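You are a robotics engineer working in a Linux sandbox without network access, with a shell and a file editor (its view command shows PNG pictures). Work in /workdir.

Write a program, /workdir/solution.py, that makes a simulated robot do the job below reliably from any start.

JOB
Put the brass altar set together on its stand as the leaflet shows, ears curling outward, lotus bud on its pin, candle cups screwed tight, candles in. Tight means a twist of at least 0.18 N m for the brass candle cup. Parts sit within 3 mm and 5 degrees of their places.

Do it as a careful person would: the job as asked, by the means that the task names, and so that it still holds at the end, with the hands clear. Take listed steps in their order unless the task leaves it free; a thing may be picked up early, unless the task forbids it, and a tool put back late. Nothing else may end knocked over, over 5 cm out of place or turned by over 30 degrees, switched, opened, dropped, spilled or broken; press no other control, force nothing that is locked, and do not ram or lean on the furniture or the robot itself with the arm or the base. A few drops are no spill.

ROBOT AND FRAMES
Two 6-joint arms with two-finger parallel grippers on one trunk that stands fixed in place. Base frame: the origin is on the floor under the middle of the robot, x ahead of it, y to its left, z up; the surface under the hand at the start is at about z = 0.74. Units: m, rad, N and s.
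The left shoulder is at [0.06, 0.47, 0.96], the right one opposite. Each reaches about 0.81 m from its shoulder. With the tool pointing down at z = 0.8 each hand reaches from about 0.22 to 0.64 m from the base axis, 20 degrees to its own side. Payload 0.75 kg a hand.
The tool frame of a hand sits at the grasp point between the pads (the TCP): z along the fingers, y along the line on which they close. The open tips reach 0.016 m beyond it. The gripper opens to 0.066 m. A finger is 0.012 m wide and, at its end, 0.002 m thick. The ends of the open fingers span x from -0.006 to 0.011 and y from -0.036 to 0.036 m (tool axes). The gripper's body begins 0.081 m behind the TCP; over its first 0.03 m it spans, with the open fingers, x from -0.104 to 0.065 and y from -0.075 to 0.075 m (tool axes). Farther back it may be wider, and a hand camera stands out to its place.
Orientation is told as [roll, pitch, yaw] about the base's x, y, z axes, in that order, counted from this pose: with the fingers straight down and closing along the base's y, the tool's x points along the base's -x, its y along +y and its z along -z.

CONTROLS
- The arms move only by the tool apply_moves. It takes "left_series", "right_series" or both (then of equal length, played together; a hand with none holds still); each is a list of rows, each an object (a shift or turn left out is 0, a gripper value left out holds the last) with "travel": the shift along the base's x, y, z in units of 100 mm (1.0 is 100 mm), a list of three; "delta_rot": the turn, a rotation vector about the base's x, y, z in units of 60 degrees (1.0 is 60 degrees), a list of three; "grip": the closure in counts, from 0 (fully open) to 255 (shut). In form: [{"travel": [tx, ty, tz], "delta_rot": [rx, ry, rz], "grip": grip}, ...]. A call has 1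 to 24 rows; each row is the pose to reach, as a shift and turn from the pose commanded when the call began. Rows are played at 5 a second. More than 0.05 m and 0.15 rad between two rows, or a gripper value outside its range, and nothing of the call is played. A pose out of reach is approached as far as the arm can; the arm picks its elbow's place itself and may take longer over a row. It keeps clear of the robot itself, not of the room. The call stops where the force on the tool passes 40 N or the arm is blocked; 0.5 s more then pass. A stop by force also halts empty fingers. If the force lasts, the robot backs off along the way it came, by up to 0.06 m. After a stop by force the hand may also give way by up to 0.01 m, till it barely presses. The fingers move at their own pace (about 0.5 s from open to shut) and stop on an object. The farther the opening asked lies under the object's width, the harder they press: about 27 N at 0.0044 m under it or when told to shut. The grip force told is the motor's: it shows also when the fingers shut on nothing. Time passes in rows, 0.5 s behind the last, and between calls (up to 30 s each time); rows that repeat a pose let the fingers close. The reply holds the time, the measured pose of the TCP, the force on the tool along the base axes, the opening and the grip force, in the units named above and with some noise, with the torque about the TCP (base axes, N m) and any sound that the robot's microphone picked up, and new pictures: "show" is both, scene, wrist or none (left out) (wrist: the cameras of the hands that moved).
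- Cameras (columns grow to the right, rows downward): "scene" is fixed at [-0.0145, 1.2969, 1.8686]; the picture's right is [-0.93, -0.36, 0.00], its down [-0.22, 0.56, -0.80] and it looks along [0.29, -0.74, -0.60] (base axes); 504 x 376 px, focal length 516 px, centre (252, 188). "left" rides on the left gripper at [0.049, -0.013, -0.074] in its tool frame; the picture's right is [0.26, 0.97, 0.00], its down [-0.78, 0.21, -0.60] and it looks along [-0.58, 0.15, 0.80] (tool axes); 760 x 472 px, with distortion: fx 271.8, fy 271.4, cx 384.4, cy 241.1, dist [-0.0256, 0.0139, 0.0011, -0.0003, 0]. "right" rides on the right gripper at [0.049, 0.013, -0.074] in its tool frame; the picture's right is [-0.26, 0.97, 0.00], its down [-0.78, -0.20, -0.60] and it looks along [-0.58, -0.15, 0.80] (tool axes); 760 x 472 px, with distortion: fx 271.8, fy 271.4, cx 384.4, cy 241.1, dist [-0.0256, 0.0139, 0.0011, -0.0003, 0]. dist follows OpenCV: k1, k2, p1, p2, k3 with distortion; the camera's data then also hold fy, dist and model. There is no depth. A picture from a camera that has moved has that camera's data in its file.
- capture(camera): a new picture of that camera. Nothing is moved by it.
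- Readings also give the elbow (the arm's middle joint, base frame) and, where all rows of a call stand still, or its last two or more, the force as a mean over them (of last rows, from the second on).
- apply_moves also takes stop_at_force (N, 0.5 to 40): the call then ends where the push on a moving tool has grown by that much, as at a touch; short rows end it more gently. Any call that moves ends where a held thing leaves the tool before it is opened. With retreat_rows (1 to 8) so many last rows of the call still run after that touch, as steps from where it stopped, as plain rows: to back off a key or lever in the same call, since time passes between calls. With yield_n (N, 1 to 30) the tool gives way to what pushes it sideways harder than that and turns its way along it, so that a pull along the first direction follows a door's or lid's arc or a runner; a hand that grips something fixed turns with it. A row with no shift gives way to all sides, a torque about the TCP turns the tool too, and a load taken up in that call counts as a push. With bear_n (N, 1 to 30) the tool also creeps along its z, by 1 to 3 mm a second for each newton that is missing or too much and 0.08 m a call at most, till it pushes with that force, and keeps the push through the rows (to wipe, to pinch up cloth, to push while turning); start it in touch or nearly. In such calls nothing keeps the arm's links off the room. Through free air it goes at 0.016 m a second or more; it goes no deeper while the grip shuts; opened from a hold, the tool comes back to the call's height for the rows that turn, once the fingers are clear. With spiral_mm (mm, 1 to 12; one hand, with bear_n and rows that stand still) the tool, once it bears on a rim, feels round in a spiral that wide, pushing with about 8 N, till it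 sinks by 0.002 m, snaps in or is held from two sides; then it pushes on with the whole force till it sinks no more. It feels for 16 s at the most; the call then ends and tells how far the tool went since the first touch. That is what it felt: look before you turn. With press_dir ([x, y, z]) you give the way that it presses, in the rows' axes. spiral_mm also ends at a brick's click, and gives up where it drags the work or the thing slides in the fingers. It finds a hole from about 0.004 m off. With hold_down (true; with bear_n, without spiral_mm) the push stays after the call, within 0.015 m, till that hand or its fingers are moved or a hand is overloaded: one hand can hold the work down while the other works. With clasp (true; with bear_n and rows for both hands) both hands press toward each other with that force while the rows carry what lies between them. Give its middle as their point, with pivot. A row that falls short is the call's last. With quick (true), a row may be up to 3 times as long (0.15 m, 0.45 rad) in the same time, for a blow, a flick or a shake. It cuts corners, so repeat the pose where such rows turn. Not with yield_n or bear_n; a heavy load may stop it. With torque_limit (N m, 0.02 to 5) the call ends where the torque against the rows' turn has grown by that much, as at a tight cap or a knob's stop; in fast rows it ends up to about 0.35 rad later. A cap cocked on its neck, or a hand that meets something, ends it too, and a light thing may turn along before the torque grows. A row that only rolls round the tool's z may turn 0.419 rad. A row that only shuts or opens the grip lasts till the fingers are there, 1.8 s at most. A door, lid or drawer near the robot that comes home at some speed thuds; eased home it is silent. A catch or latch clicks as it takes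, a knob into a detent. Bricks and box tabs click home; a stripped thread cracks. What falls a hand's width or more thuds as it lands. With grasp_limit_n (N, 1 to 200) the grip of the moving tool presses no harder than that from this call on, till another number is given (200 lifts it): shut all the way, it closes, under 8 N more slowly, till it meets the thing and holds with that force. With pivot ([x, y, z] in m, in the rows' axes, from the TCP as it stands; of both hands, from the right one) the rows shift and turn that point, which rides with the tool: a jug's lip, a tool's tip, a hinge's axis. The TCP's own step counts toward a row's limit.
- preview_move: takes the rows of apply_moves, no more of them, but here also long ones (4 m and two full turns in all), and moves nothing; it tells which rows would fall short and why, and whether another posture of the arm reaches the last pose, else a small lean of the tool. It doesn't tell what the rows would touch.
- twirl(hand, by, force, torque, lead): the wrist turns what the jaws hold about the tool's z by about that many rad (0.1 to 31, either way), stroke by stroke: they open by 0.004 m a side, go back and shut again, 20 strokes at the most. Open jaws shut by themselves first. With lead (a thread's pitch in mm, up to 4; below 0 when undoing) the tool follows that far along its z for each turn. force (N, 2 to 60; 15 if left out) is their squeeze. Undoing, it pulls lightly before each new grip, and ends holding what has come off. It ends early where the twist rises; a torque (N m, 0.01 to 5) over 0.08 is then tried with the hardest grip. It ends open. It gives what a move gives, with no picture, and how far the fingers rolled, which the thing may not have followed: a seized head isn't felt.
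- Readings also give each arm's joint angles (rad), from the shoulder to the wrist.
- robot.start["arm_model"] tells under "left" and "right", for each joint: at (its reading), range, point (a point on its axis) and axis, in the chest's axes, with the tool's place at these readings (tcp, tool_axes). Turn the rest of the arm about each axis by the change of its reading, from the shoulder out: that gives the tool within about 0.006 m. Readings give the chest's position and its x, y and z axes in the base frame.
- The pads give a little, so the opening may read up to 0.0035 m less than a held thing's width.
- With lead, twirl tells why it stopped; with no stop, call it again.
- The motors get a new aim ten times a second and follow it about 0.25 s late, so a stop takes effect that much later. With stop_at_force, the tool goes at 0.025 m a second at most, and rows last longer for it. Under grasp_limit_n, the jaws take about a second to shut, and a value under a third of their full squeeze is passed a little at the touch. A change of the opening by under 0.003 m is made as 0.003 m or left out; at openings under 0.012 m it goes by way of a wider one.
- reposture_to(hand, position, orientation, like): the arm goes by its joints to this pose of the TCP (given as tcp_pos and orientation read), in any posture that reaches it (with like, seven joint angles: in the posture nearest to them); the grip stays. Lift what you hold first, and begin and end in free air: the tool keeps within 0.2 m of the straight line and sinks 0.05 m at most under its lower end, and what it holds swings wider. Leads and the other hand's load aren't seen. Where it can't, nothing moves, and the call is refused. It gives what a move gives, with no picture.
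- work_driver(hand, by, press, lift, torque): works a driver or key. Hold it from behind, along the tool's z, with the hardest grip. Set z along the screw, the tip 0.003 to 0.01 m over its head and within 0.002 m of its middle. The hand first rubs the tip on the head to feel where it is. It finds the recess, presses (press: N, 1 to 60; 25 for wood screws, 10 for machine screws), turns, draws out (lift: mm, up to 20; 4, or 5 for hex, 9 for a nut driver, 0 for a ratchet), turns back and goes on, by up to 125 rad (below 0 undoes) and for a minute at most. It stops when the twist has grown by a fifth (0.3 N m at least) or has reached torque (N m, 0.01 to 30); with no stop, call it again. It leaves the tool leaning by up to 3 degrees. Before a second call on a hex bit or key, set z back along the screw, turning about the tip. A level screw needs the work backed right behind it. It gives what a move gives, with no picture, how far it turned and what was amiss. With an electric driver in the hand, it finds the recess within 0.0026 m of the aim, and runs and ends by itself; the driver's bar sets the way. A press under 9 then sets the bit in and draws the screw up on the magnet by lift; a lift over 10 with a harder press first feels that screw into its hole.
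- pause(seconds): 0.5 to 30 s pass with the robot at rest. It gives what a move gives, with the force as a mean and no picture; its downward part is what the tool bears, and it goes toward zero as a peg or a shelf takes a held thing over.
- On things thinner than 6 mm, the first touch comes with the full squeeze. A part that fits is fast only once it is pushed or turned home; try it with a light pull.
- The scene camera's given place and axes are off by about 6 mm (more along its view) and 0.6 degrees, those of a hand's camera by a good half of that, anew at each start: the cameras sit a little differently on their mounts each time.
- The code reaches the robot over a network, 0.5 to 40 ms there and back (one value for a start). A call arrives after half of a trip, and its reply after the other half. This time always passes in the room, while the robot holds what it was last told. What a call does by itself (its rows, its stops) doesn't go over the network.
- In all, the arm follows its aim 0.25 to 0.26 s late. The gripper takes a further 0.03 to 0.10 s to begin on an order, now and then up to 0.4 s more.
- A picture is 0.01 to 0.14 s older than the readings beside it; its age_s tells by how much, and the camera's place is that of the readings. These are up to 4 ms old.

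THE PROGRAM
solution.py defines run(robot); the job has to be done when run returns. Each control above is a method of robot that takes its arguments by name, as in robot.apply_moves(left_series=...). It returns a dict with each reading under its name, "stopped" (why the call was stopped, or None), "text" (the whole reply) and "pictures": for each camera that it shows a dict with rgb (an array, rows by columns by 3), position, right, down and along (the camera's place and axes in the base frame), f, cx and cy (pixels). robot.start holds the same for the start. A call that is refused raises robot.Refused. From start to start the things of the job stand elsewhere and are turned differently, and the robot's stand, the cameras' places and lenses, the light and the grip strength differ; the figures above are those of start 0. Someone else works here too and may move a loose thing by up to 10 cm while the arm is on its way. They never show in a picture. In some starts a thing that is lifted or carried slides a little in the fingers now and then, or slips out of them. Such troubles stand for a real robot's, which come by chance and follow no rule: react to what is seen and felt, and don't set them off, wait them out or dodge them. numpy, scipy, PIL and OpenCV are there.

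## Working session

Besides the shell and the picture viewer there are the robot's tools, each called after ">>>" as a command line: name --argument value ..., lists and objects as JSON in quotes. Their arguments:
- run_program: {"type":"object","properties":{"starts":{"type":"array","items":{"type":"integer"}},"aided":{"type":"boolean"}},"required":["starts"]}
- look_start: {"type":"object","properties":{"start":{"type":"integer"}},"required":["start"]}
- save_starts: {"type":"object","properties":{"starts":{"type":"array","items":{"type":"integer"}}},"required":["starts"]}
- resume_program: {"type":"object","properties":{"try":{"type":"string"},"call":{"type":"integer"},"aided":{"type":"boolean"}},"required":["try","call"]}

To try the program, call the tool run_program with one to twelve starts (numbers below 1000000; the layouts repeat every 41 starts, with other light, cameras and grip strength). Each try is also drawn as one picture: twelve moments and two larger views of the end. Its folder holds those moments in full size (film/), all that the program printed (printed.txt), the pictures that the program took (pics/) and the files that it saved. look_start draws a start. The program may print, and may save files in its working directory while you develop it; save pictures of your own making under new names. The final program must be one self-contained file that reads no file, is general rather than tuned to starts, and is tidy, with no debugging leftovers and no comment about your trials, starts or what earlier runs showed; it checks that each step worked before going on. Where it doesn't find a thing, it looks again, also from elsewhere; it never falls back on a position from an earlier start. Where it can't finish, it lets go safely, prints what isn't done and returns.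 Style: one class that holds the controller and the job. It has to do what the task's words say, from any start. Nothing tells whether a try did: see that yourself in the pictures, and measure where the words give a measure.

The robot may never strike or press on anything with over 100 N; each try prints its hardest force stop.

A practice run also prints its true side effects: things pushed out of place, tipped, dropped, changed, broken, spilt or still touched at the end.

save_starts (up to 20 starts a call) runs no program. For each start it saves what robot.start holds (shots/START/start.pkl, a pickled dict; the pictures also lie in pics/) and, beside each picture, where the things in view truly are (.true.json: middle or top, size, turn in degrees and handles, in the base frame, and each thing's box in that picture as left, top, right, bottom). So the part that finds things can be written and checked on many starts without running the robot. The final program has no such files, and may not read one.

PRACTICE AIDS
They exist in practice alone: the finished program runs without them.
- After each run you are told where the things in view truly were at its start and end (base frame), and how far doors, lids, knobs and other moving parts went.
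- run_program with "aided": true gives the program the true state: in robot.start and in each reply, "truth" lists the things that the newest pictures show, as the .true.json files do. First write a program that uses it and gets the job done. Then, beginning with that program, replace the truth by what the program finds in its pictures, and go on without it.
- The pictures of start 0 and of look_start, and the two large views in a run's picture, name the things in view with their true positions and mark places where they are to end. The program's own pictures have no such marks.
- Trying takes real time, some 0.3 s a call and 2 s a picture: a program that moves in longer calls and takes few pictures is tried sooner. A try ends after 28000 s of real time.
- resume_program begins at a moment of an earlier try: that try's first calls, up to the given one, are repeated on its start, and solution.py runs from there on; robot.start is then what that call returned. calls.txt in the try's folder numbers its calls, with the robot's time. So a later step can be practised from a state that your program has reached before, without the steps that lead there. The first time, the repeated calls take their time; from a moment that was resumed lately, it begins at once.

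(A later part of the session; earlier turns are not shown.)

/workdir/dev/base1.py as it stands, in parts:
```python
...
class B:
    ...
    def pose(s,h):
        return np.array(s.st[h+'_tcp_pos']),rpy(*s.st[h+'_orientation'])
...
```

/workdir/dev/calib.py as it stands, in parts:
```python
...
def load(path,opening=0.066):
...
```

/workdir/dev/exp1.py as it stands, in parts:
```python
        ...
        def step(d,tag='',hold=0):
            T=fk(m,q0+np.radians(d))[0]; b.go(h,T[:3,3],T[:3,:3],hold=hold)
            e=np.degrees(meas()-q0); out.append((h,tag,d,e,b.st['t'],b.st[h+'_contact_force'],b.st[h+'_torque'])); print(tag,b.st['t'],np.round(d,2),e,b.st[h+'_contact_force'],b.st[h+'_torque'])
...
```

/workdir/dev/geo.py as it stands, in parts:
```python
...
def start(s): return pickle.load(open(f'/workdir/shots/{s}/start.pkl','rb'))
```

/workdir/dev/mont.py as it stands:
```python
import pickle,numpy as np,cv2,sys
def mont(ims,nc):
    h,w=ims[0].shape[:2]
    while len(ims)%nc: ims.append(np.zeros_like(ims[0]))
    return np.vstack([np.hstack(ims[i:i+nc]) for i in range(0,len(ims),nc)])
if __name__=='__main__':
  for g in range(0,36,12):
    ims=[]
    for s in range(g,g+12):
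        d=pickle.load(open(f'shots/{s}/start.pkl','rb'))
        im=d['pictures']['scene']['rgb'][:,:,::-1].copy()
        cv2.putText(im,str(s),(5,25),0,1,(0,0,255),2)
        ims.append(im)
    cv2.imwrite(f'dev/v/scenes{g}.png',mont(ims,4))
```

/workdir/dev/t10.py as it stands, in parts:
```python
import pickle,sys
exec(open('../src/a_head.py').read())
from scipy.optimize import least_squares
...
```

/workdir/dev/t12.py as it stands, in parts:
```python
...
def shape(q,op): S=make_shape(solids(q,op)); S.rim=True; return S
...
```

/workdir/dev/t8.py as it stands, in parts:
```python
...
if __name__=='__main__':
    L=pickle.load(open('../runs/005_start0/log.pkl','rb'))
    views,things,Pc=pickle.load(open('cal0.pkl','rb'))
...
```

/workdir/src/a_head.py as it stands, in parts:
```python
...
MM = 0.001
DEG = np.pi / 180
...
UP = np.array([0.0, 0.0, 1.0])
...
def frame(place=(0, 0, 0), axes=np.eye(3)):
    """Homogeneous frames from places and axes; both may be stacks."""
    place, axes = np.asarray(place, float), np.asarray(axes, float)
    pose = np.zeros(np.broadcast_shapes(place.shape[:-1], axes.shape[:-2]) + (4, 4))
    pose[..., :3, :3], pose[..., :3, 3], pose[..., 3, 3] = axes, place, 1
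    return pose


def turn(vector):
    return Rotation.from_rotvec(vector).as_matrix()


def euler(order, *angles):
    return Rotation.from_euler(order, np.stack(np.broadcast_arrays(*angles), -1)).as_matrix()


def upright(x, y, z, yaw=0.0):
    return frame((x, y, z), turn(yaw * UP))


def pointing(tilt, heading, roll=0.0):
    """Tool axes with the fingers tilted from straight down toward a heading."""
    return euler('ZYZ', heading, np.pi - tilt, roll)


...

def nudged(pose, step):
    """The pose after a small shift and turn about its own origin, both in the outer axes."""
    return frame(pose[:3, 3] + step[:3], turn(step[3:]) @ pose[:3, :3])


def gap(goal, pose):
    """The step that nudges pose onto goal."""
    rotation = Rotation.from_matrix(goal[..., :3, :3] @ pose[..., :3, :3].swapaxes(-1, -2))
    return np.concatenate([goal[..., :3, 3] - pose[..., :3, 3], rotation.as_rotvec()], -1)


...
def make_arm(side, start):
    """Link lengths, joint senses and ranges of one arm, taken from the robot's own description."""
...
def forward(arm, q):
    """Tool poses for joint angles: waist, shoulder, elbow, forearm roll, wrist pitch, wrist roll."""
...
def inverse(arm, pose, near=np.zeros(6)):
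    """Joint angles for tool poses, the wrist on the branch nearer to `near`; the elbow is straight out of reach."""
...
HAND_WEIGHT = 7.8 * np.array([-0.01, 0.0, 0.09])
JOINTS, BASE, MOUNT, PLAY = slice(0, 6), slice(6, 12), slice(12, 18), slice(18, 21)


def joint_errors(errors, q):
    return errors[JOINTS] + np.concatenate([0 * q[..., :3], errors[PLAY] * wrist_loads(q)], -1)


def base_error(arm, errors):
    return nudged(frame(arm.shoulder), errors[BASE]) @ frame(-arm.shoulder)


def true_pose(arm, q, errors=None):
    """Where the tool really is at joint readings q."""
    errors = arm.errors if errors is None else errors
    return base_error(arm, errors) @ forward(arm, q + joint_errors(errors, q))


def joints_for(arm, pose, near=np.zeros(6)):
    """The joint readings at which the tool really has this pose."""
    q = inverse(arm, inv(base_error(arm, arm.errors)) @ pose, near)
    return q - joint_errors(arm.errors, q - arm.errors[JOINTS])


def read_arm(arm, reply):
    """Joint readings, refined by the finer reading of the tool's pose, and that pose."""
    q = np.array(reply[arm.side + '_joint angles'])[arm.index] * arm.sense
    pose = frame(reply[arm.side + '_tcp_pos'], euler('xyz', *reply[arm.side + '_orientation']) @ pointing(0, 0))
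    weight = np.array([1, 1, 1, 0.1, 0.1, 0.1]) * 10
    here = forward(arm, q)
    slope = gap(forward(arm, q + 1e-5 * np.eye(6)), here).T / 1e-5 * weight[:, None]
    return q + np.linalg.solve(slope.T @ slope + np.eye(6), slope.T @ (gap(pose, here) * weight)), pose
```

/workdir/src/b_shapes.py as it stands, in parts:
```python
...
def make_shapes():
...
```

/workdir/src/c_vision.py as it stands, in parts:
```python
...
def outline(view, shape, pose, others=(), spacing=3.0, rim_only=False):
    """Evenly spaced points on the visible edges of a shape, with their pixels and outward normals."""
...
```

View /workdir/dev/v/a.png

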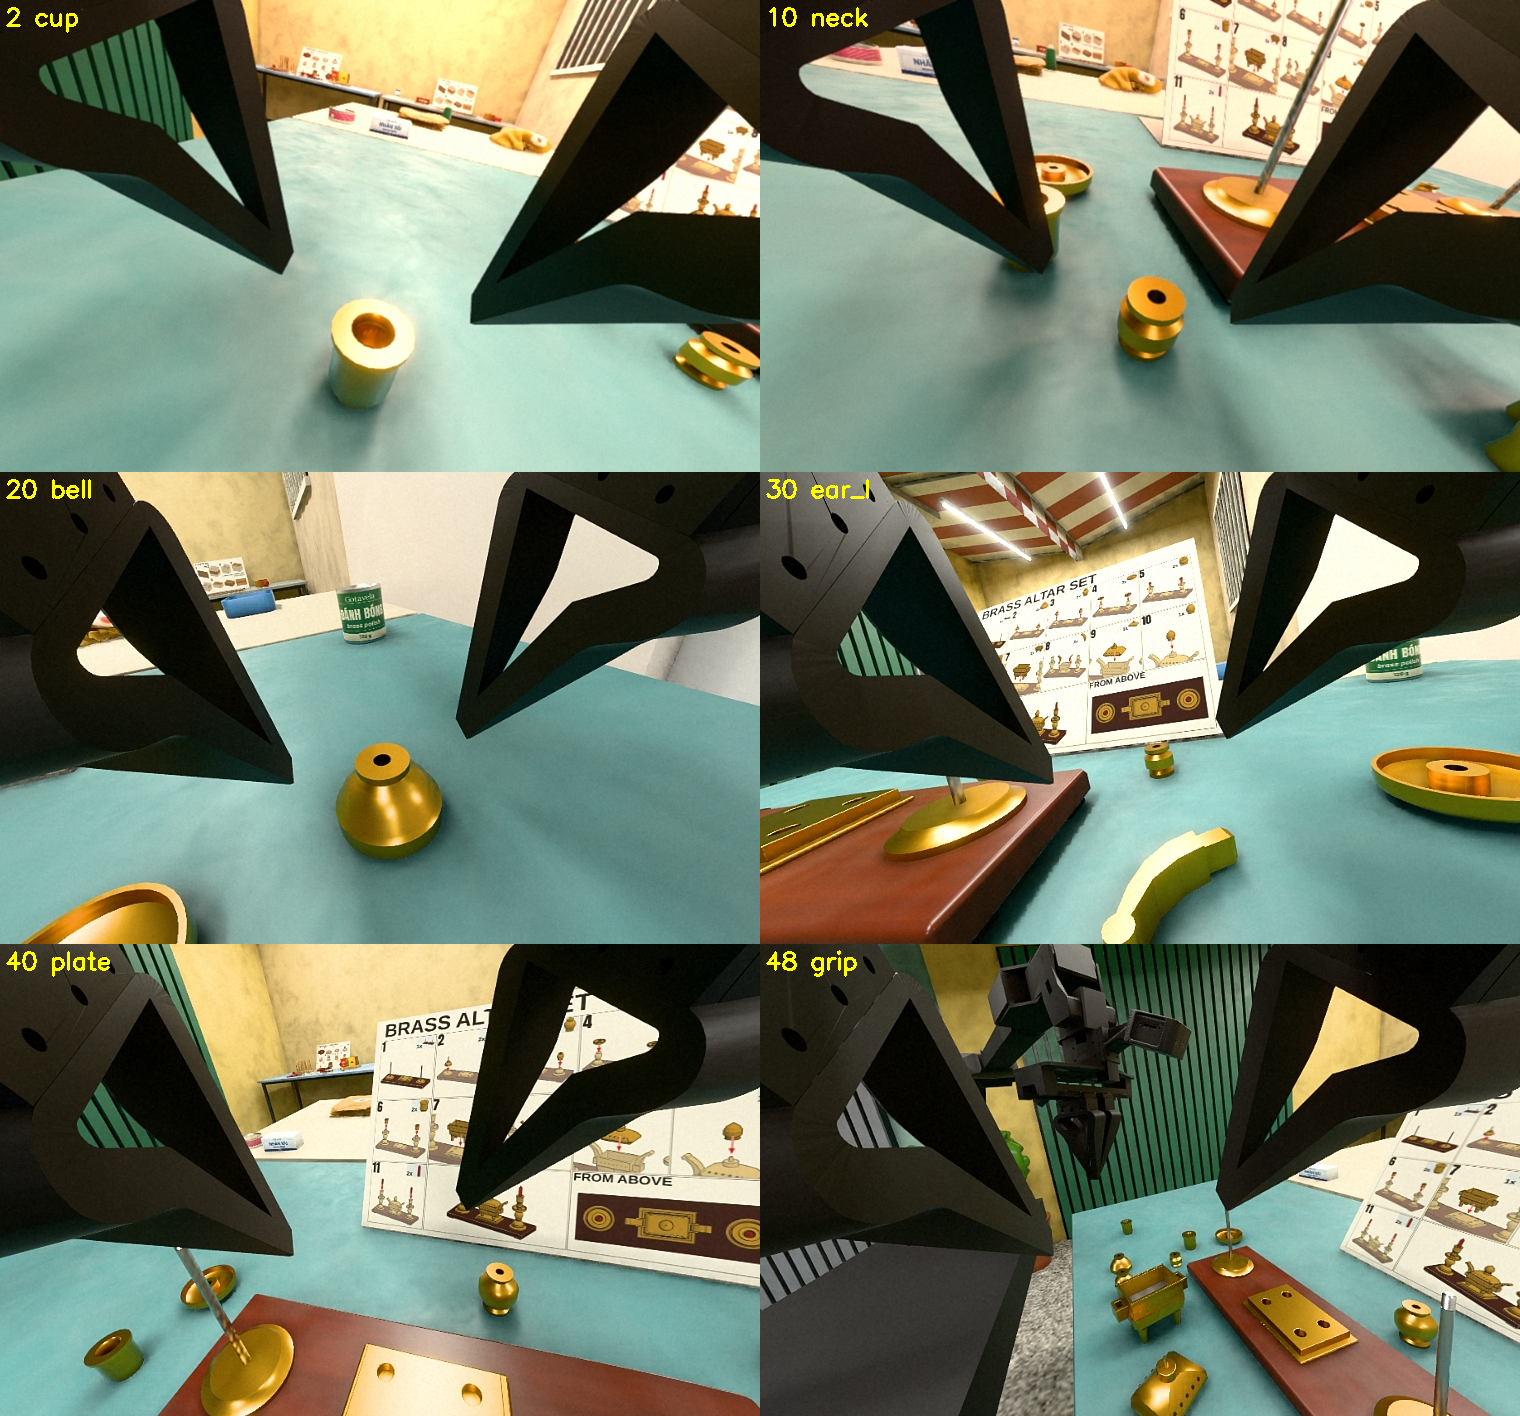

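```bash
cd /workdir; df -h . | tail -1; cat runs/010_start0/calls.txt | head -8 | cut -c1-200; ls runs/010_start0/pics | head -8; python3 - <<'E'
import re
s=open('src/a_head.py').read()
s=s.replace('''def nudged(pose, step):
    """The pose after a small shift and turn about its own origin, both in the outer axes."""
    return frame(pose[:3, 3] + step[:3], turn(step[3:]) @ pose[:3, :3])
''','''def nudged(pose, step):
    """The pose after a shift and a turn about its own origin, both in the outer axes."""
    return frame(pose[..., :3, 3] + step[..., :3], turn(step[..., 3:]) @ pose[..., :3, :3])
''')
s=s.replace('''JOINTS, BASE, MOUNT, PLAY = slice(0, 6), slice(6, 12), slice(12, 18), slice(18, 21)
''','''JOINTS, BASE, PLAY, SLACK = slice(0, 6), slice(6, 12), slice(12, 15), slice(15, 21)
ARM_DOUBT = np.r_[np.array([1.5, 1, 1, 3, 3, 3.5]) * DEG, np.array([5, 5, 2]) * MM, [0.4 * DEG] * 3,
                  [0.6 * DEG] * 3, [0.8 * MM] * 3, [0.25 * DEG] * 3]
DRAG = np.array([0.2, 0.55, 0.45, 0.3, 0.35, 0.3]) * DEG
''')
s=s.replace('''    return base_error(arm, errors) @ forward(arm, q + joint_errors(errors, q))
''','''    return nudged(base_error(arm, errors) @ forward(arm, q + joint_errors(errors, q)), errors[SLACK])
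''')
s=s.replace('''    q = inverse(arm, inv(base_error(arm, arm.errors)) @ pose, near)
''','''    q = inverse(arm, inv(base_error(arm, arm.errors)) @ nudged(pose, -arm.errors[SLACK]), near)
''')
s=s.replace('''def turn(vector):
    return Rotation.from_rotvec(vector).as_matrix()


def euler(order, *angles):
    return Rotation.from_euler(order, np.stack(np.broadcast_arrays(*angles), -1)).as_matrix()
''','''def turn(vector):
    return Rotation.from_rotvec(np.reshape(vector, (-1, 3))).as_matrix().reshape(np.shape(vector) + (3,))


def euler(order, *angles):
    """Axes after turns about the named axes, each taken along by the turns before it."""
    axes = np.eye(3)
    for name, angle in zip(order, angles):
        cross, angle = np.cross(np.eye(3), np.eye(3)['XYZ'.index(name)]), np.asarray(angle)[..., None, None]
        axes = axes @ (np.eye(3) + np.sin(angle) * cross + (1 - np.cos(angle)) * (cross @ cross))
    return axes
''')
s=s.replace('''euler('xyz', *reply[arm.side + '_orientation'])''','''euler('ZYX', *reply[arm.side + '_orientation'][::-1])''')
s=s.replace('''    return frame((x, y, z), turn(yaw * UP))''','''    return frame(np.stack(np.broadcast_arrays(x, y, z), -1), euler('Z', yaw))''')
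open('src/a_head.py','w').write(s)
E
cat > dev/t14.py <<'E'
import pickle,time
for f in 'a_head b_shapes c_vision'.split(): exec(open(f'/workdir/src/{f}.py').read())
np.set_printoptions(suppress=True,precision=2,linewidth=170)
st=pickle.load(open('/workdir/shots/0/start.pkl','rb'))
print(abs(euler('ZYZ',.3,.5,.7)-Rotation.from_euler('ZYZ',[.3,.5,.7]).as_matrix()).max())
a=make_arm('left',st); print(a); print(np.degrees(a.limits)); a.errors=np.zeros(21); q,p=read_arm(a,st); print(gap(forward(a,q),p)*1e3)
t=time.time(); [true_pose(a,q) for _ in range(100)]; print((time.time()-t)*10,'ms')
t=time.time(); S=make_shapes(); print(time.time()-t,{k:(len(s.ends),len(s.planes)) for k,s in S.items()})
E
python3 dev/t14.py; cat dev/t13.py
```

```text
/dev/vda        252G  2.3G   79G   3% /
1 1.9 s reposture_to
2 3.9 s reposture_to
3 5.4 s reposture_to
4 6.5 s apply_moves
5 7.6 s apply_moves
6 8.3 s apply_moves
7 9.8 s apply_moves
8 10.9 s apply_moves
000_left.json
000_left.png
000_right.json
000_right.png
000_scene.json
000_scene.png
012_left.json
012_left.png
3.3306690738754696e-16
namespace(side='left', index=[0, 1, 3, 4, 5, 6], sense=array([-1.,  1.,  1., -1.,  1., -1.]), shoulder=array([0.06, 0.47, 0.96]), upper=np.float64(0.3058806466581369), fore=np.float64(0.29999721665375495), hand=np.float64(0.19972208190382956), crank=np.float64(0.19602771361838028), limits=array([[-3.05, -1.82,  0.03, -3.05, -1.83, -3.05],
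       [ 3.05,  1.22,  3.11,  3.05,  2.2 ,  3.05]]))
[[-175. -104.    2. -175. -105. -175.]
 [ 175.   70.  178.  175.  126.  175.]]
[ 0.02 -0.02 -0.02 -0.3  -0.12 -0.03]
0.3885817527770996 ms
0.019763469696044922 {'bell': (460, 184), 'vase': (784, 330), 'pan': (264, 74), 'neck': (640, 258), 'cup': (388, 148), 'bud': (576, 256), 'candle': (180, 74), 'stand': (672, 254), 'holder': (20, 6), 'pot': (232, 92), 'lid': (212, 88), 'ear': (116, 52)}
import pickle
for f in('a_head','b_shapes','c_vision'): exec(open(f'../src/{f}.py').read())
from mont import mont
np.set_printoptions(suppress=True,precision=2,linewidth=170)
W=[]
for s in range(40):
    st=pickle.load(open(f'../shots/{s}/start.pkl','rb'))
    for h in('left','right'):
        im=st['pictures'][h]['rgb'][:140].astype(float); l=np.log(im+25); m=(l[...,1]-l[...,0]>.08)&(l[...,1]>np.log(80)); W.append(np.r_[np.median((l[...,0]-l[...,2])[m]),np.percentile((l[...,0]-l[...,2])[m],97),np.median(im[m],0)])
print(np.percentile(W,[0,5,50,95,100],axis=0))
xs=np.arange(.1,.85,.01); ys=np.arange(-.75,.75,.01); G=np.stack(np.meshgrid(xs,ys,[.75],indexing='ij'),-1)[:,:,0]; cnt=0*G[...,0]
POSES=eval(open('poses.txt').read())
for h,sg in(('left',-1),('right',1)):
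    arm=make_arm(h,st); arm.errors=np.zeros(21); v=make_view(st['pictures'][h]); tool=read_arm(arm,st)[1]; M=inv(tool)@v.pose
    v.free=1-silhouette(v,[x*MM for x in finger_solids(.066)],tool).astype('f4')
    for x,y,z,tilt,head,roll in POSES:
        T=frame([x,-sg*y,z],pointing(tilt*DEG,sg*head*DEG,sg*roll*DEG)); v.pose=T@M
        cnt+=(sample(v.free,project(v,G))>.9)&(norm(G-v.pose[:3,3],axis=-1)<.46)
        if sg>0: print(np.degrees(joints_for(arm,T)))
for r in cnt[::-4,::-2]: print(''.join('%x'%min(c,15) for c in r.astype(int)))
```

```bash
cd /workdir; cat > src/h_motion.py <<'E'

    # ------------------------------------------------------------ moving an arm

    def read(self, reply):
        self.reply = reply
        for arm in self.arms:
            arm.opening = reply[arm.side + '_opening']
            self.locate(arm, read_arm(arm, reply)[0])

    def play(self, arm, aims, grip=None, **options):
        """Sends joint aims as rows; tells whether they all ran."""
        aims = np.reshape(aims, (-1, 6))
        stride = gap(forward(arm, aims), forward(arm, np.vstack([arm.aim, aims[:-1]])))
        counts = np.maximum(norm(stride[:, :3], axis=1) / 0.04, norm(stride[:, 3:], axis=1) / 0.12).astype(int) + 1
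        aims = np.vstack([np.linspace(a, b, n + 1)[1:] for a, b, n in zip([arm.aim, *aims], aims, counts)])
        for part in np.array_split(aims, (len(aims) + 23) // 24):
            rows = [dict(travel=(step[:3] * 10).tolist(), delta_rot=(step[3:] / (60 * DEG)).tolist(),
                         **({} if grip is None else dict(grip=int(grip))))
                    for step in gap(forward(arm, part), forward(arm, arm.aim))]
            self.read(self.robot.apply_moves(**{arm.side + '_series': rows}, **options))
            arm.aim = arm.q if self.reply['stopped'] else part[-1]
            if self.reply['stopped'] or 'out of reach' in self.reply['text']:
                return False
        return True

    def learn_sag(self, arm, before, sense):
        """Updates how far each joint hangs below its aim, apart from its friction."""
        moved = (abs(arm.q - before) > 0.15 * DEG) & (abs(sense) > 0.99)
        lag = arm.aim + arm.sag - arm.q
        change = np.where(moved, 0.4 * (lag - sense * DRAG), lag - np.clip(lag, -1.3 * DRAG, 1.3 * DRAG))
        arm.sag = np.clip(arm.sag - np.clip(change, -0.5 * DEG, 0.5 * DEG), -SAG_LIMIT, SAG_LIMIT)

    def swing(self, arm, q):
        """Goes to joint readings by the joints."""
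        before, sense = arm.q, np.clip((q - arm.q) / (0.1 * DEG), -1, 1)
        aim = np.clip(q + sense * DRAG - arm.sag, *arm.limits)
        pose, like = forward(arm, aim), np.zeros(7)
        like[arm.index] = aim * arm.sense
        self.read(self.robot.reposture_to(
            hand=arm.side, position=pose[:3, 3].tolist(), like=like.tolist(),
            orientation=Rotation.from_matrix(pose[:3, :3] @ pointing(0, 0).T).as_euler('xyz').tolist()))
        arm.aim = arm.q if self.reply['stopped'] else aim
        if not self.reply['stopped']:
            self.learn_sag(arm, before, sense)
E
sed -i 's/^DRAG = .*/&\nSAG_LIMIT = np.array([0.3, 2.5, 2, 1, 1.5, 0.6]) * DEG/' src/a_head.py
cat > dev/logger.py <<'E'

import pickle,time
np.set_printoptions(suppress=True,precision=2,linewidth=190)
class Logged:
    def __init__(s,robot,first=0):
        s.r=robot; s.start=robot.start; s.Refused=robot.Refused; s.log=[]; s.n=first; s.note('start',{},robot.start)
    def note(s,name,kw,o):
        o['n']=s.n; s.n+=1
        d={k:v for k,v in o.items() if k!='pictures'}; d['pictures']={h:{k:v for k,v in p.items() if k!='rgb'} for h,p in o.get('pictures',{}).items()}
        s.log.append((name,kw,d))
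    def __getattr__(s,name):
        def f(**kw):
            o=getattr(s.r,name)(**kw); s.note(name,kw,o); return o
        return f
    def save(s): pickle.dump(s.log,open('log.pkl','wb'))
E
cat > dev/exp4.py <<'E'
TOUR=[(.30,.45,1.0,-15,0,0),(.36,.56,1.0,5,10,0),(.48,.42,1.0,0,-10,0),(.60,.42,1.0,12,0,0),(.55,.2,1.0,20,10,0),(.48,.12,1.0,12,70,30),(.42,.10,1.04,-8,0,0),(.30,.12,1.0,-15,35,-20),(.40,.28,1.02,25,55,0),(.30,.28,1.0,0,-50,0)]
def run(robot):
    robot=Logged(robot); s=AltarJob(); s.robot=robot; s.arms=[make_arm(h,robot.start) for h in('left','right')]
    s.locate=lambda a,q:setattr(a,'q',q)
    s.read(robot.start)
    for a,sg in zip(s.arms,(1,-1)):
        a.errors=np.zeros(21); a.sag=np.array([0,.7,.4,0,0,0])*DEG
        a.tour=[inverse(a,frame([x,sg*y,z],pointing(t*DEG,-sg*h*DEG,-sg*r*DEG))) for x,y,z,t,h,r in TOUR]
    s.swing(s.arms[1],s.arms[1].tour[0])
    for a in s.arms:
        for q in a.tour[::-1] if a.side=='left' else a.tour:
            if abs(q-a.q).max()>.05: s.swing(a,q)
            q0=a.q; s.play(a,a.aim,show='wrist'); print(a.side,s.reply['t'],np.degrees(q),np.degrees(a.q-q),np.degrees(a.q-q0),list(s.reply['pictures']))
    robot.save()
E
(cat src/a_head.py; echo; echo "class AltarJob:"; cat src/h_motion.py dev/logger.py dev/exp4.py) > solution.py; python3 -c "
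import ast;ast.parse(open('/workdir/solution.py').read())"
```

```text
(no output)
```

>>> run_program --starts '[0,8]' --aided true

```text
start 0: the program ran to its end; ended at 43 s after 40 calls; force stops 0; side effects: none; picture: runs/011_start0/film.png
truly, at the start (base frame, m): brass bell piece middle [0.353, 0.228, 0.755], turned -74.0 degrees; brass vase piece middle [0.646, -0.092, 0.763], turned -54.0 degrees; brass drip pan middle [0.6, 0.219, 0.747], turned 90.0 degrees; brass neck piece middle [0.459, 0.185, 0.752], turned -142.0 degrees; red altar candle middle [0.401, -0.297, 0.775], turned -97.0 degrees; brass censer ear middle [0.498, -0.296, 0.748], turned -154.0 degrees; brass bell piece middle [0.587, -0.522, 0.755], turned 46.0 degrees; brass vase piece middle [0.348, 0.143, 0.763], turned 39.0 degrees; brass drip pan middle [0.556, -0.422, 0.747], turned 161.0 degrees; brass neck piece middle [0.628, -0.273, 0.752], turned 147.0 degrees; red altar candle middle [0.396, -0.341, 0.775], turned -97.0 degrees; brass censer ear middle [0.382, -0.46, 0.774], turned -97.0 degrees; brass censer pot middle [0.374, 0.052, 0.777], turned -167.0 degrees; brass censer lid middle [0.359, -0.05, 0.765], turned -147.0 degrees; brass lotus bud middle [0.402, -0.176, 0.758], turned 36.0 degrees; brass candle cup middle [0.401, 0.386, 0.757], turned 57.0 degrees
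truly, at the end (base frame, m): brass bell piece middle [0.353, 0.228, 0.755], turned -74.0 degrees; brass vase piece middle [0.646, -0.092, 0.763], turned -54.0 degrees; brass drip pan middle [0.6, 0.219, 0.747], turned 90.0 degrees; red altar candle middle [0.401, -0.297, 0.775], turned -97.0 degrees; brass censer ear middle [0.498, -0.296, 0.748], turned -154.0 degrees; brass bell piece middle [0.587, -0.522, 0.755], turned 46.0 degrees; brass vase piece middle [0.348, 0.143, 0.763], turned 39.0 degrees; brass drip pan middle [0.556, -0.422, 0.747], turned 161.0 degrees; brass neck piece middle [0.628, -0.273, 0.752], turned 147.0 degrees; red altar candle middle [0.396, -0.341, 0.775], turned -97.0 degrees; brass censer ear middle [0.382, -0.46, 0.774], turned -97.0 degrees; brass censer pot middle [0.374, 0.052, 0.777], turned -167.0 degrees; brass censer lid middle [0.359, -0.05, 0.765], turned -147.0 degrees; brass lotus bud middle [0.402, -0.176, 0.758], turned 36.0 degrees; brass candle cup middle [0.401, 0.386, 0.757], turned 57.0 degrees; brass candle cup middle [0.512, 0.231, 0.757], turned 174.0 degrees
0.03  0.03  0.01] ['left']
left 9.1 [-53.35  23.34  70.26  -4.75 100.63   1.36] [-0.35  0.15  0.01  0.3   0.07 -0.03] [ 0.01  0.17 -0.24  0.01  0.32 -0.01] ['left']
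left 11.5 [-43.64  46.46  21.13  -6.25 118.08 -46.31] [ 0.19  0.91 -1.27 -0.32  0.87 -0.39] [-0.01  0.1  -0.16  0.03  0.11 -0.06] ['left']
left 13.6 [-37.45  32.51  54.73  -6.48  82.65   2.81] [ 0.07  0.68  0.21  0.36 -0.14  0.24] [-0.01  0.03 -0.06  0.07 -0.06  0.11] ['left']
left 15.3 [-31.39  28.45  63.01   7.63  69.99 -22.83] [ 0.21  0.26  0.5   0.37 -0.33 -0.29] [-0.13 -0.07  0.29  0.59 -0.17 -0.49] ['left']
left 17.3 [-5.71 29.85 59.22  1.21 78.99 -5.81] [-0.04 -0.56  0.36  0.12 -0.23  0.15] [-0.22 -0.01 -0.02 -0.1  -0.02  0.02] ['left']
left 19.2 [ -6.76  12.99  84.5    0.    82.51 -16.76] [-0.3  -0.17  0.4  -0.15 -0.01 -0.17] [ 0.04 -0.16  0.38 -0.03  0.   -0.01] ['left']
left 21.2 [ 18.24 -10.23 113.09  -2.47  72.75  28.88] [ 0.06 -0.73  0.28 -0.21 -0.35  0.2 ] [ 0.04 -0.17  0.2  -0.09 -0.01  0.09] ['left']
left 23.1 [ -3.88 -10.98 115.04  -1.    90.91  -3.77] [-0.31 -0.12  0.21  0.51  0.16 -0.52] [-0.09 -0.09  0.12  0.24  0.16 -0.69] ['left']
right 23.8 [  3.96 -10.98 115.02   1.02  90.92   3.84] [-0.   -0.23 -0.02  0.12  0.24 -0.31] [0. 0. 0. 0. 0. 0.] ['right']
right 25.6 [-18.17 -10.26 113.11   2.47  72.76 -28.81] [-0.29  0.01  0.17  0.39 -0.18 -0.26] [-0.03  0.    0.02  0.11 -0.16 -0.12] ['right']
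right 27.6 [ 6.82 13.   84.48  0.   82.52 16.82] [ 0.22  0.19  0.   -0.29  0.14  0.21] [ 0.02  0.02 -0.13 -0.12  0.06  0.22] ['right']
right 29.5 [ 5.75 29.86 59.19 -1.22 79.01  5.86] [-0.09  0.01  0.31 -0.46 -0.29  0.17] [-0.    0.08 -0.18 -0.    0.06 -0.  ] ['right']
right 31.5 [31.43 28.5  62.91 -7.64 70.03 22.87] [ 0.41  0.78 -0.25 -0.13  0.05  0.38] [-0.17 -0.06  0.03 -0.1  -0.15  0.04] ['right']
right 33.2 [37.48 32.58 54.6   6.47 82.7  -2.77] [ 0.14 -0.2   0.14  0.37  0.07 -0.18] [-0.07  0.04 -0.16  0.12  0.37 -0.02] ['right']
right 35.3 [ 43.67  46.77  20.53   6.27 118.36  46.38] [-0.09 -0.25 -0.55 -0.3  -0.06  0.19] [-0.01  0.   -0.09  0.    0.05  0.  ] ['right']
right 37.7 [ 53.38  23.41  70.14   4.76 100.68  -1.33] [-0.16  0.41  0.45 -0.06 -0.   -0.02] [-0.01 -0.   -0.01 -0.    0.   -0.  ] ['right']
right 40.0 [ 22.55  -7.   109.29  15.65  57.22 -38.58] [-0.35 -0.27 -0.28  0.33  0.28 -0.4 ] [ 0.   -0.02  0.1   0.04 -0.03 -0.02] ['right']
right 43.0 [ 38.4   -8.7  111.35   0.    77.35  88.4 ] [ 0.12 -0.51  0.09 -0.11 -0.1   0.17] [ 0.    0.01 -0.01 -0.03 -0.01  0.  ] ['right']

start 8: the program ran to its end; ended at 44 s after 40 calls; force stops 0; side effects: none; picture: runs/011_start8/film.png
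truly, at the start (base frame, m): brass bell piece middle [0.692, 0.314, 0.755], turned 93.0 degrees; brass vase piece middle [0.695, -0.089, 0.763], turned -61.0 degrees; brass drip pan middle [0.511, 0.397, 0.747], turned 90.0 degrees; brass neck piece middle [0.597, 0.31, 0.752], turned -87.0 degrees; red altar candle middle [0.415, -0.168, 0.775], turned -90.0 degrees; brass censer ear middle [0.359, -0.103, 0.748], turned 46.0 degrees; brass bell piece middle [0.347, -0.343, 0.755], turned 29.0 degrees; brass vase piece middle [0.479, 0.327, 0.763], turned 23.0 degrees; brass drip pan middle [0.494, -0.352, 0.747], turned -24.0 degrees; brass neck piece middle [0.47, -0.154, 0.752], turned 17.0 degrees; red altar candle middle [0.415, -0.212, 0.775], turned -90.0 degrees; brass censer ear middle [0.415, -0.331, 0.774], turned -90.0 degrees; brass censer pot middle [0.415, 0.153, 0.777], turned 110.0 degrees; brass censer lid middle [0.448, -0.052, 0.765], turned 62.0 degrees; brass lotus bud middle [0.659, -0.206, 0.758], turned -72.0 degrees; brass candle cup middle [0.671, 0.432, 0.757], turned 164.0 degrees
truly, at the end (base frame, m): brass bell piece middle [0.692, 0.314, 0.755], turned 93.0 degrees; brass vase piece middle [0.695, -0.089, 0.763], turned -61.0 degrees; brass drip pan middle [0.511, 0.397, 0.747], turned 90.0 degrees; brass neck piece middle [0.597, 0.31, 0.752], turned -87.0 degrees; red altar candle middle [0.415, -0.168, 0.775], turned -90.0 degrees; brass censer ear middle [0.359, -0.103, 0.748], turned 46.0 degrees; brass bell piece middle [0.347, -0.343, 0.755], turned 29.0 degrees; brass drip pan middle [0.494, -0.352, 0.747], turned -24.0 degrees; brass neck piece middle [0.47, -0.154, 0.752], turned 17.0 degrees; red altar candle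 middle [0.415, -0.212, 0.775], turned -90.0 degrees; brass censer ear middle [0.415, -0.331, 0.774], turned -90.0 degrees; brass censer pot middle [0.415, 0.153, 0.777], turned 110.0 degrees; brass censer lid middle [0.448, -0.052, 0.765], turned 62.0 degrees; brass lotus bud middle [0.659, -0.206, 0.758], turned -72.0 degrees; brass candle cup middle [0.671, 0.432, 0.757], turned 164.0 degrees; brass candle cup middle [0.364, 0.362, 0.757], turned 65.0 degrees
0.03 -0.02 -0.01] ['left']
left 9.4 [-53.37  23.45  70.08  -4.76 100.69   1.33] [-0.27  0.01  0.08  0.2  -0.13 -0.15] [ 0.01  0.03 -0.04  0.03  0.03  0.01] ['left']
left 11.8 [-43.67  46.94  20.19  -6.28 118.52 -46.4 ] [ 0.25 -0.17  0.65 -0.03 -0.28  0.28] [-0.    0.09 -0.21 -0.    0.1   0.05] ['left']
left 13.9 [-37.48  32.63  54.52  -6.47  82.73   2.77] [ 0.09  0.95 -0.11 -0.14  0.1  -0.23] [ 0.   -0.01  0.09  0.   -0.04 -0.  ] ['left']
left 15.7 [-31.43  28.55  62.85   7.64  70.05 -22.87] [ 0.22  0.54 -0.    0.31 -0.07 -0.1 ] [-0.1  -0.22  0.38  0.07 -0.43 -0.13] ['left']
left 17.6 [-5.76 29.9  59.13  1.22 79.03 -5.87] [ 0.16 -0.42 -0.13 -0.39  0.15  0.39] [-0.16  0.02 -0.05 -0.06  0.01  0.07] ['left']
left 19.6 [ -6.83  13.03  84.44   0.    82.53 -16.83] [-0.41 -0.03  0.15 -0.29  0.08  0.16] [-0.   -0.03  0.1  -0.02  0.02  0.  ] ['left']
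left 21.6 [ 18.14 -10.23 113.09  -2.47  72.75  28.78] [ 0.12 -0.26 -0.26 -0.12  0.14  0.18] [ 0.   -0.01  0.18 -0.03 -0.12  0.01] ['left']
left 23.5 [ -3.98 -10.95 115.    -1.03  90.92  -3.86] [-0.27 -0.52  0.08  0.39  0.24 -0.15] [-0.19 -0.   -0.01  0.16  0.3  -0.21] ['left']
right 24.2 [  3.86 -10.96 115.     1.    90.93   3.75] [-0.05 -0.2   0.08  0.1  -0.22 -0.23] [0. 0. 0. 0. 0. 0.] ['right']
right 26.1 [-18.25 -10.2  113.05   2.48  72.76 -28.9 ] [-0.08  0.15 -0.19  0.1   0.04  0.09] [ 0.02  0.01 -0.02 -0.02 -0.08 -0.1 ] ['right']
right 28.1 [ 6.75 13.02 84.46  0.   82.53 16.75] [ 0.13  0.07  0.14 -0.36  0.14  0.27] [-0.02  0.06 -0.07 -0.37  0.02  0.27] ['right']
right 30.0 [ 5.69 29.88 59.16 -1.2  79.02  5.8 ] [-0.13  0.3  -0.1  -0.26 -0.14 -0.27] [-0.2   0.01  0.02  0.14 -0.28 -0.39] ['right']
right 32.0 [31.37 28.47 62.97 -7.62 70.   22.81] [ 0.4   0.69  0.33 -0.21 -0.33  0.28] [-0.11 -0.19  0.45 -0.11 -0.71  0.1 ] ['right']
right 33.7 [37.43 32.53 54.69  6.48 82.67 -2.83] [ 0.13 -0.31  0.08  0.07 -0.17 -0.15] [ 0.01 -0.    0.01  0.06  0.   -0.  ] ['right']
right 35.9 [ 43.62  46.51  21.04   6.25 118.12  46.3 ] [-0.18  0.11 -0.53 -0.09  0.16  0.08] [ 0.    0.01  0.   -0.   -0.   -0.  ] ['right']
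right 38.3 [ 53.33  23.35  70.25   4.75 100.64  -1.38] [-0.12  0.33  0.23 -0.14 -0.45 -0.34] [-0.   -0.01  0.01 -0.02 -0.04 -0.12] ['right']
right 40.5 [ 22.46  -7.01 109.3   15.68  57.25 -38.68] [-0.32 -0.38  0.1   0.31  0.06 -0.4 ] [-0.02 -0.13  0.14  0.07 -0.17  0.02] ['right']
right 43.6 [ 38.31  -8.74 111.39   0.    77.35  88.31] [ 0.07 -0.5   0.33 -0.19 -0.03  0.34] [-0.01 -0.01  0.01 -0.01  0.   -0.  ] ['right']
```

```bash
cd /workdir; cat > dev/lib.py <<'E'
import pickle,time,glob,sys,os
from mont import mont
def load_src():
    return ''.join(open(f).read() for f in sorted(glob.glob('/workdir/src/[a-z]_*.py')))
open('/tmp/built.py','w').write(load_src())
exec(compile(load_src(),'/tmp/built.py','exec'))
np.set_printoptions(suppress=True,precision=2,linewidth=190)
def run_dir(tag): return sorted(glob.glob(f'/workdir/runs/{tag}*'))[-1]
def load_log(tag):
    d=run_dir(tag); L=pickle.load(open(d+'/log.pkl','rb'))
    for name,kw,o in L:
        for h,p in o['pictures'].items(): p['file']=f"{d}/pics/{o['n']:03d}_{h}.png"
    return L
def with_rgb(o):
    for p in o['pictures'].values():
        if 'rgb' not in p: p['rgb']=cv2.imread(p['file'])[:,:,::-1].copy()
    return o
def draw(view,items,k=1,roi=None,img=None,flip=True):
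    im=cv2.resize((view.rgb if img is None else img)[:,:,::-1].copy(),None,fx=k,fy=k,interpolation=cv2.INTER_CUBIC)
    for i,(S,T,*c) in enumerate(items):
        o=outline(view,S,T,[x[:2] for x in items[:i]+items[i+1:]],spacing=3/k**.5)
        for u,v in (o.spots+.5)*k-.5: cv2.circle(im,(int(round(u)),int(round(v))),0 if k<3 else 1,c[0] if c else (255,0,255),-1)
    if roi is not None:
        x0,y0,x1,y1=[int(a*k) for a in roi]; P=2000; im=cv2.copyMakeBorder(im,P,P,P,P,cv2.BORDER_CONSTANT)[y0+P:y1+P,x0+P:x1+P]
    return np.ascontiguousarray(im[::-1,::-1] if flip else im)
def label(im,t): cv2.putText(im,str(t),(4,16),0,.55,(0,255,255),2); return im
def save(ims,nc,name='a'): cv2.imwrite(f'/workdir/dev/v/{name}.png',mont(list(ims),nc))
E
mv src/h_motion.py /tmp/h_motion.py; cd dev; cat > t15.py <<'E'
from lib import *
L=load_log('011_start8'); ims=[]
for n,kw,o in L:
    for h,p in with_rgb(o)['pictures'].items():
        if h!='scene': ims.append(label(cv2.resize(p['rgb'][::-1,::-1,::-1],None,fx=.5,fy=.5,interpolation=cv2.INTER_AREA),f"{o['n']}{h[0]}"))
save(ims,4); print(L[5][2]['truth'][:2]); print(L[4][2]['text'])
E
python3 t15.py; mv /tmp/h_motion.py ../src/
```

```text
[ WARN:0@0.222] global loadsave.cpp:275 findDecoder imread_('/workdir/runs/011_start8/pics/005_left.png'): can't open/read file: check file path/integrity
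Traceback (most recent call last):
  File "/workdir/dev/t15.py", line 4, in <module>
    for h,p in with_rgb(o)['pictures'].items():
               ~~~~~~~~^^^
  File "/workdir/dev/lib.py", line 16, in with_rgb
    if 'rgb' not in p: p['rgb']=cv2.imread(p['file'])[:,:,::-1].copy()
                                ~~~~~~~~~~~~~~~~~~~~~^^^^^^^^^^
TypeError: 'NoneType' object is not subscriptable
```

```bash
cd /workdir; ls runs/011_start8/pics | grep png | tr '\n' ' '; head -12 runs/011_start8/calls.txt; ls runs/009_start0/pics | grep png | tr '\n' ' '; cat runs/009_start0/calls.txt | tr '\n' ';'
```

```text
000_left.png 000_right.png 000_scene.png 003_left.png 006_left.png 008_left.png 010_left.png 013_left.png 015_left.png 018_left.png 020_left.png 022_left.png 025_left.png 026_right.png 028_right.png 030_right.png 033_right.png 035_right.png 037_right.png 040_right.png 042_right.png 045_right.png 047_right.png 1 1.9 s reposture_to
2 3.3 s reposture_to
3 4.0 s apply_moves
4 6.4 s reposture_to
5 7.1 s apply_moves
6 8.7 s reposture_to
7 9.4 s apply_moves
8 11.1 s reposture_to
9 11.8 s apply_moves
10 13.2 s reposture_to
11 13.9 s apply_moves
12 15.0 s reposture_to
000_left.png 000_right.png 000_scene.png 005_left.png 008_left.png 010_left.png 012_left.png 024_left.png 025_right.png 030_left.png 031_right.png 1 1.9 s reposture_to;2 4.7 s reposture_to;3 5.4 s apply_moves;4 5.4 s capture;5 6.5 s apply_moves;6 7.2 s apply_moves;7 7.2 s capture;8 8.7 s apply_moves;9 8.7 s capture;10 10.0 s apply_moves;11 10.0 s capture;12 10.9 s apply_moves;13 12.5 s reposture_to;14 14.3 s reposture_to;15 15.7 s reposture_to;16 17.2 s reposture_to;17 18.0 s apply_moves;18 18.7 s apply_moves;19 19.4 s apply_moves;20 20.1 s apply_moves;21 20.1 s capture;22 20.1 s capture;23 20.8 s apply_moves;24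 21.6 s apply_moves;25 22.3 s apply_moves;26 22.3 s capture;27 22.3 s capture;
```

```bash
cd /workdir/dev; python3 - <<'E'
s=open('lib.py').read()
s=s.replace('''    for name,kw,o in L:
        for h,p in o['pictures'].items(): p['file']=f"{d}/pics/{o['n']:03d}_{h}.png"
''','''    F={h:iter(sorted(glob.glob(f'{d}/pics/*_{h}.png'),key=lambda f:int(os.path.basename(f).split('_')[0]))) for h in('left','right','scene')}
    for name,kw,o in L:
        for h,p in o['pictures'].items(): p['file']=next(F[h],None)
''')
open('lib.py','w').write(s)
E
mv ../src/h_motion.py /tmp/h_motion.py; python3 t15.py; mv /tmp/h_motion.py ../src/
```

```text
[{'name': 'brass bell piece', 'centre': [0.692, 0.314, 0.755], 'size': [0.046, 0.046, 0.03], 'yaw': 93.0, 'tilt': 0, 'foot_top_z': [0.74, 0.77]}, {'name': 'brass vase piece', 'centre': [0.695, -0.089, 0.763], 'size': [0.034, 0.034, 0.045], 'yaw': -61.0, 'tilt': 0, 'foot_top_z': [0.74, 0.785]}]
t: 6.4
left_tcp_pos: [0.4005, 0.2814, 1.0194]
left_orientation: [0.0, -0.435, -0.956]
left_contact_force: [-2.8, 1.0, -0.7]
left_torque: [0.07, 0.13, -0.05]
left_opening: 0.0661
left_finger_force: 0.0
left_joint angles: [0.389, -0.122, 0.0, 1.909, 0.272, 0.998, -0.674]
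left_elbow: [0.081, 0.461, 1.2648]
right_tcp_pos: [0.3002, -0.4499, 1.0003]
right_orientation: [0.004, 0.256, 0.003]
right_contact_force: [2.9, 1.1, 0.5]
right_torque: [-0.06, 0.12, 0.02]
right_opening: 0.0661
right_finger_force: 0.1
right_joint angles: [0.068, -0.194, 0.0, 2.009, 0.019, 1.583, 0.061]
right_elbow: [0.0612, -0.4701, 1.266]
chest position: [-0.0001, 0.0003, 0.9599]
chest axes: [[1.0, 0.0, 0.0], [0.0, 1.0, 0.0], [0.0, 0.0, 1.0]]
```

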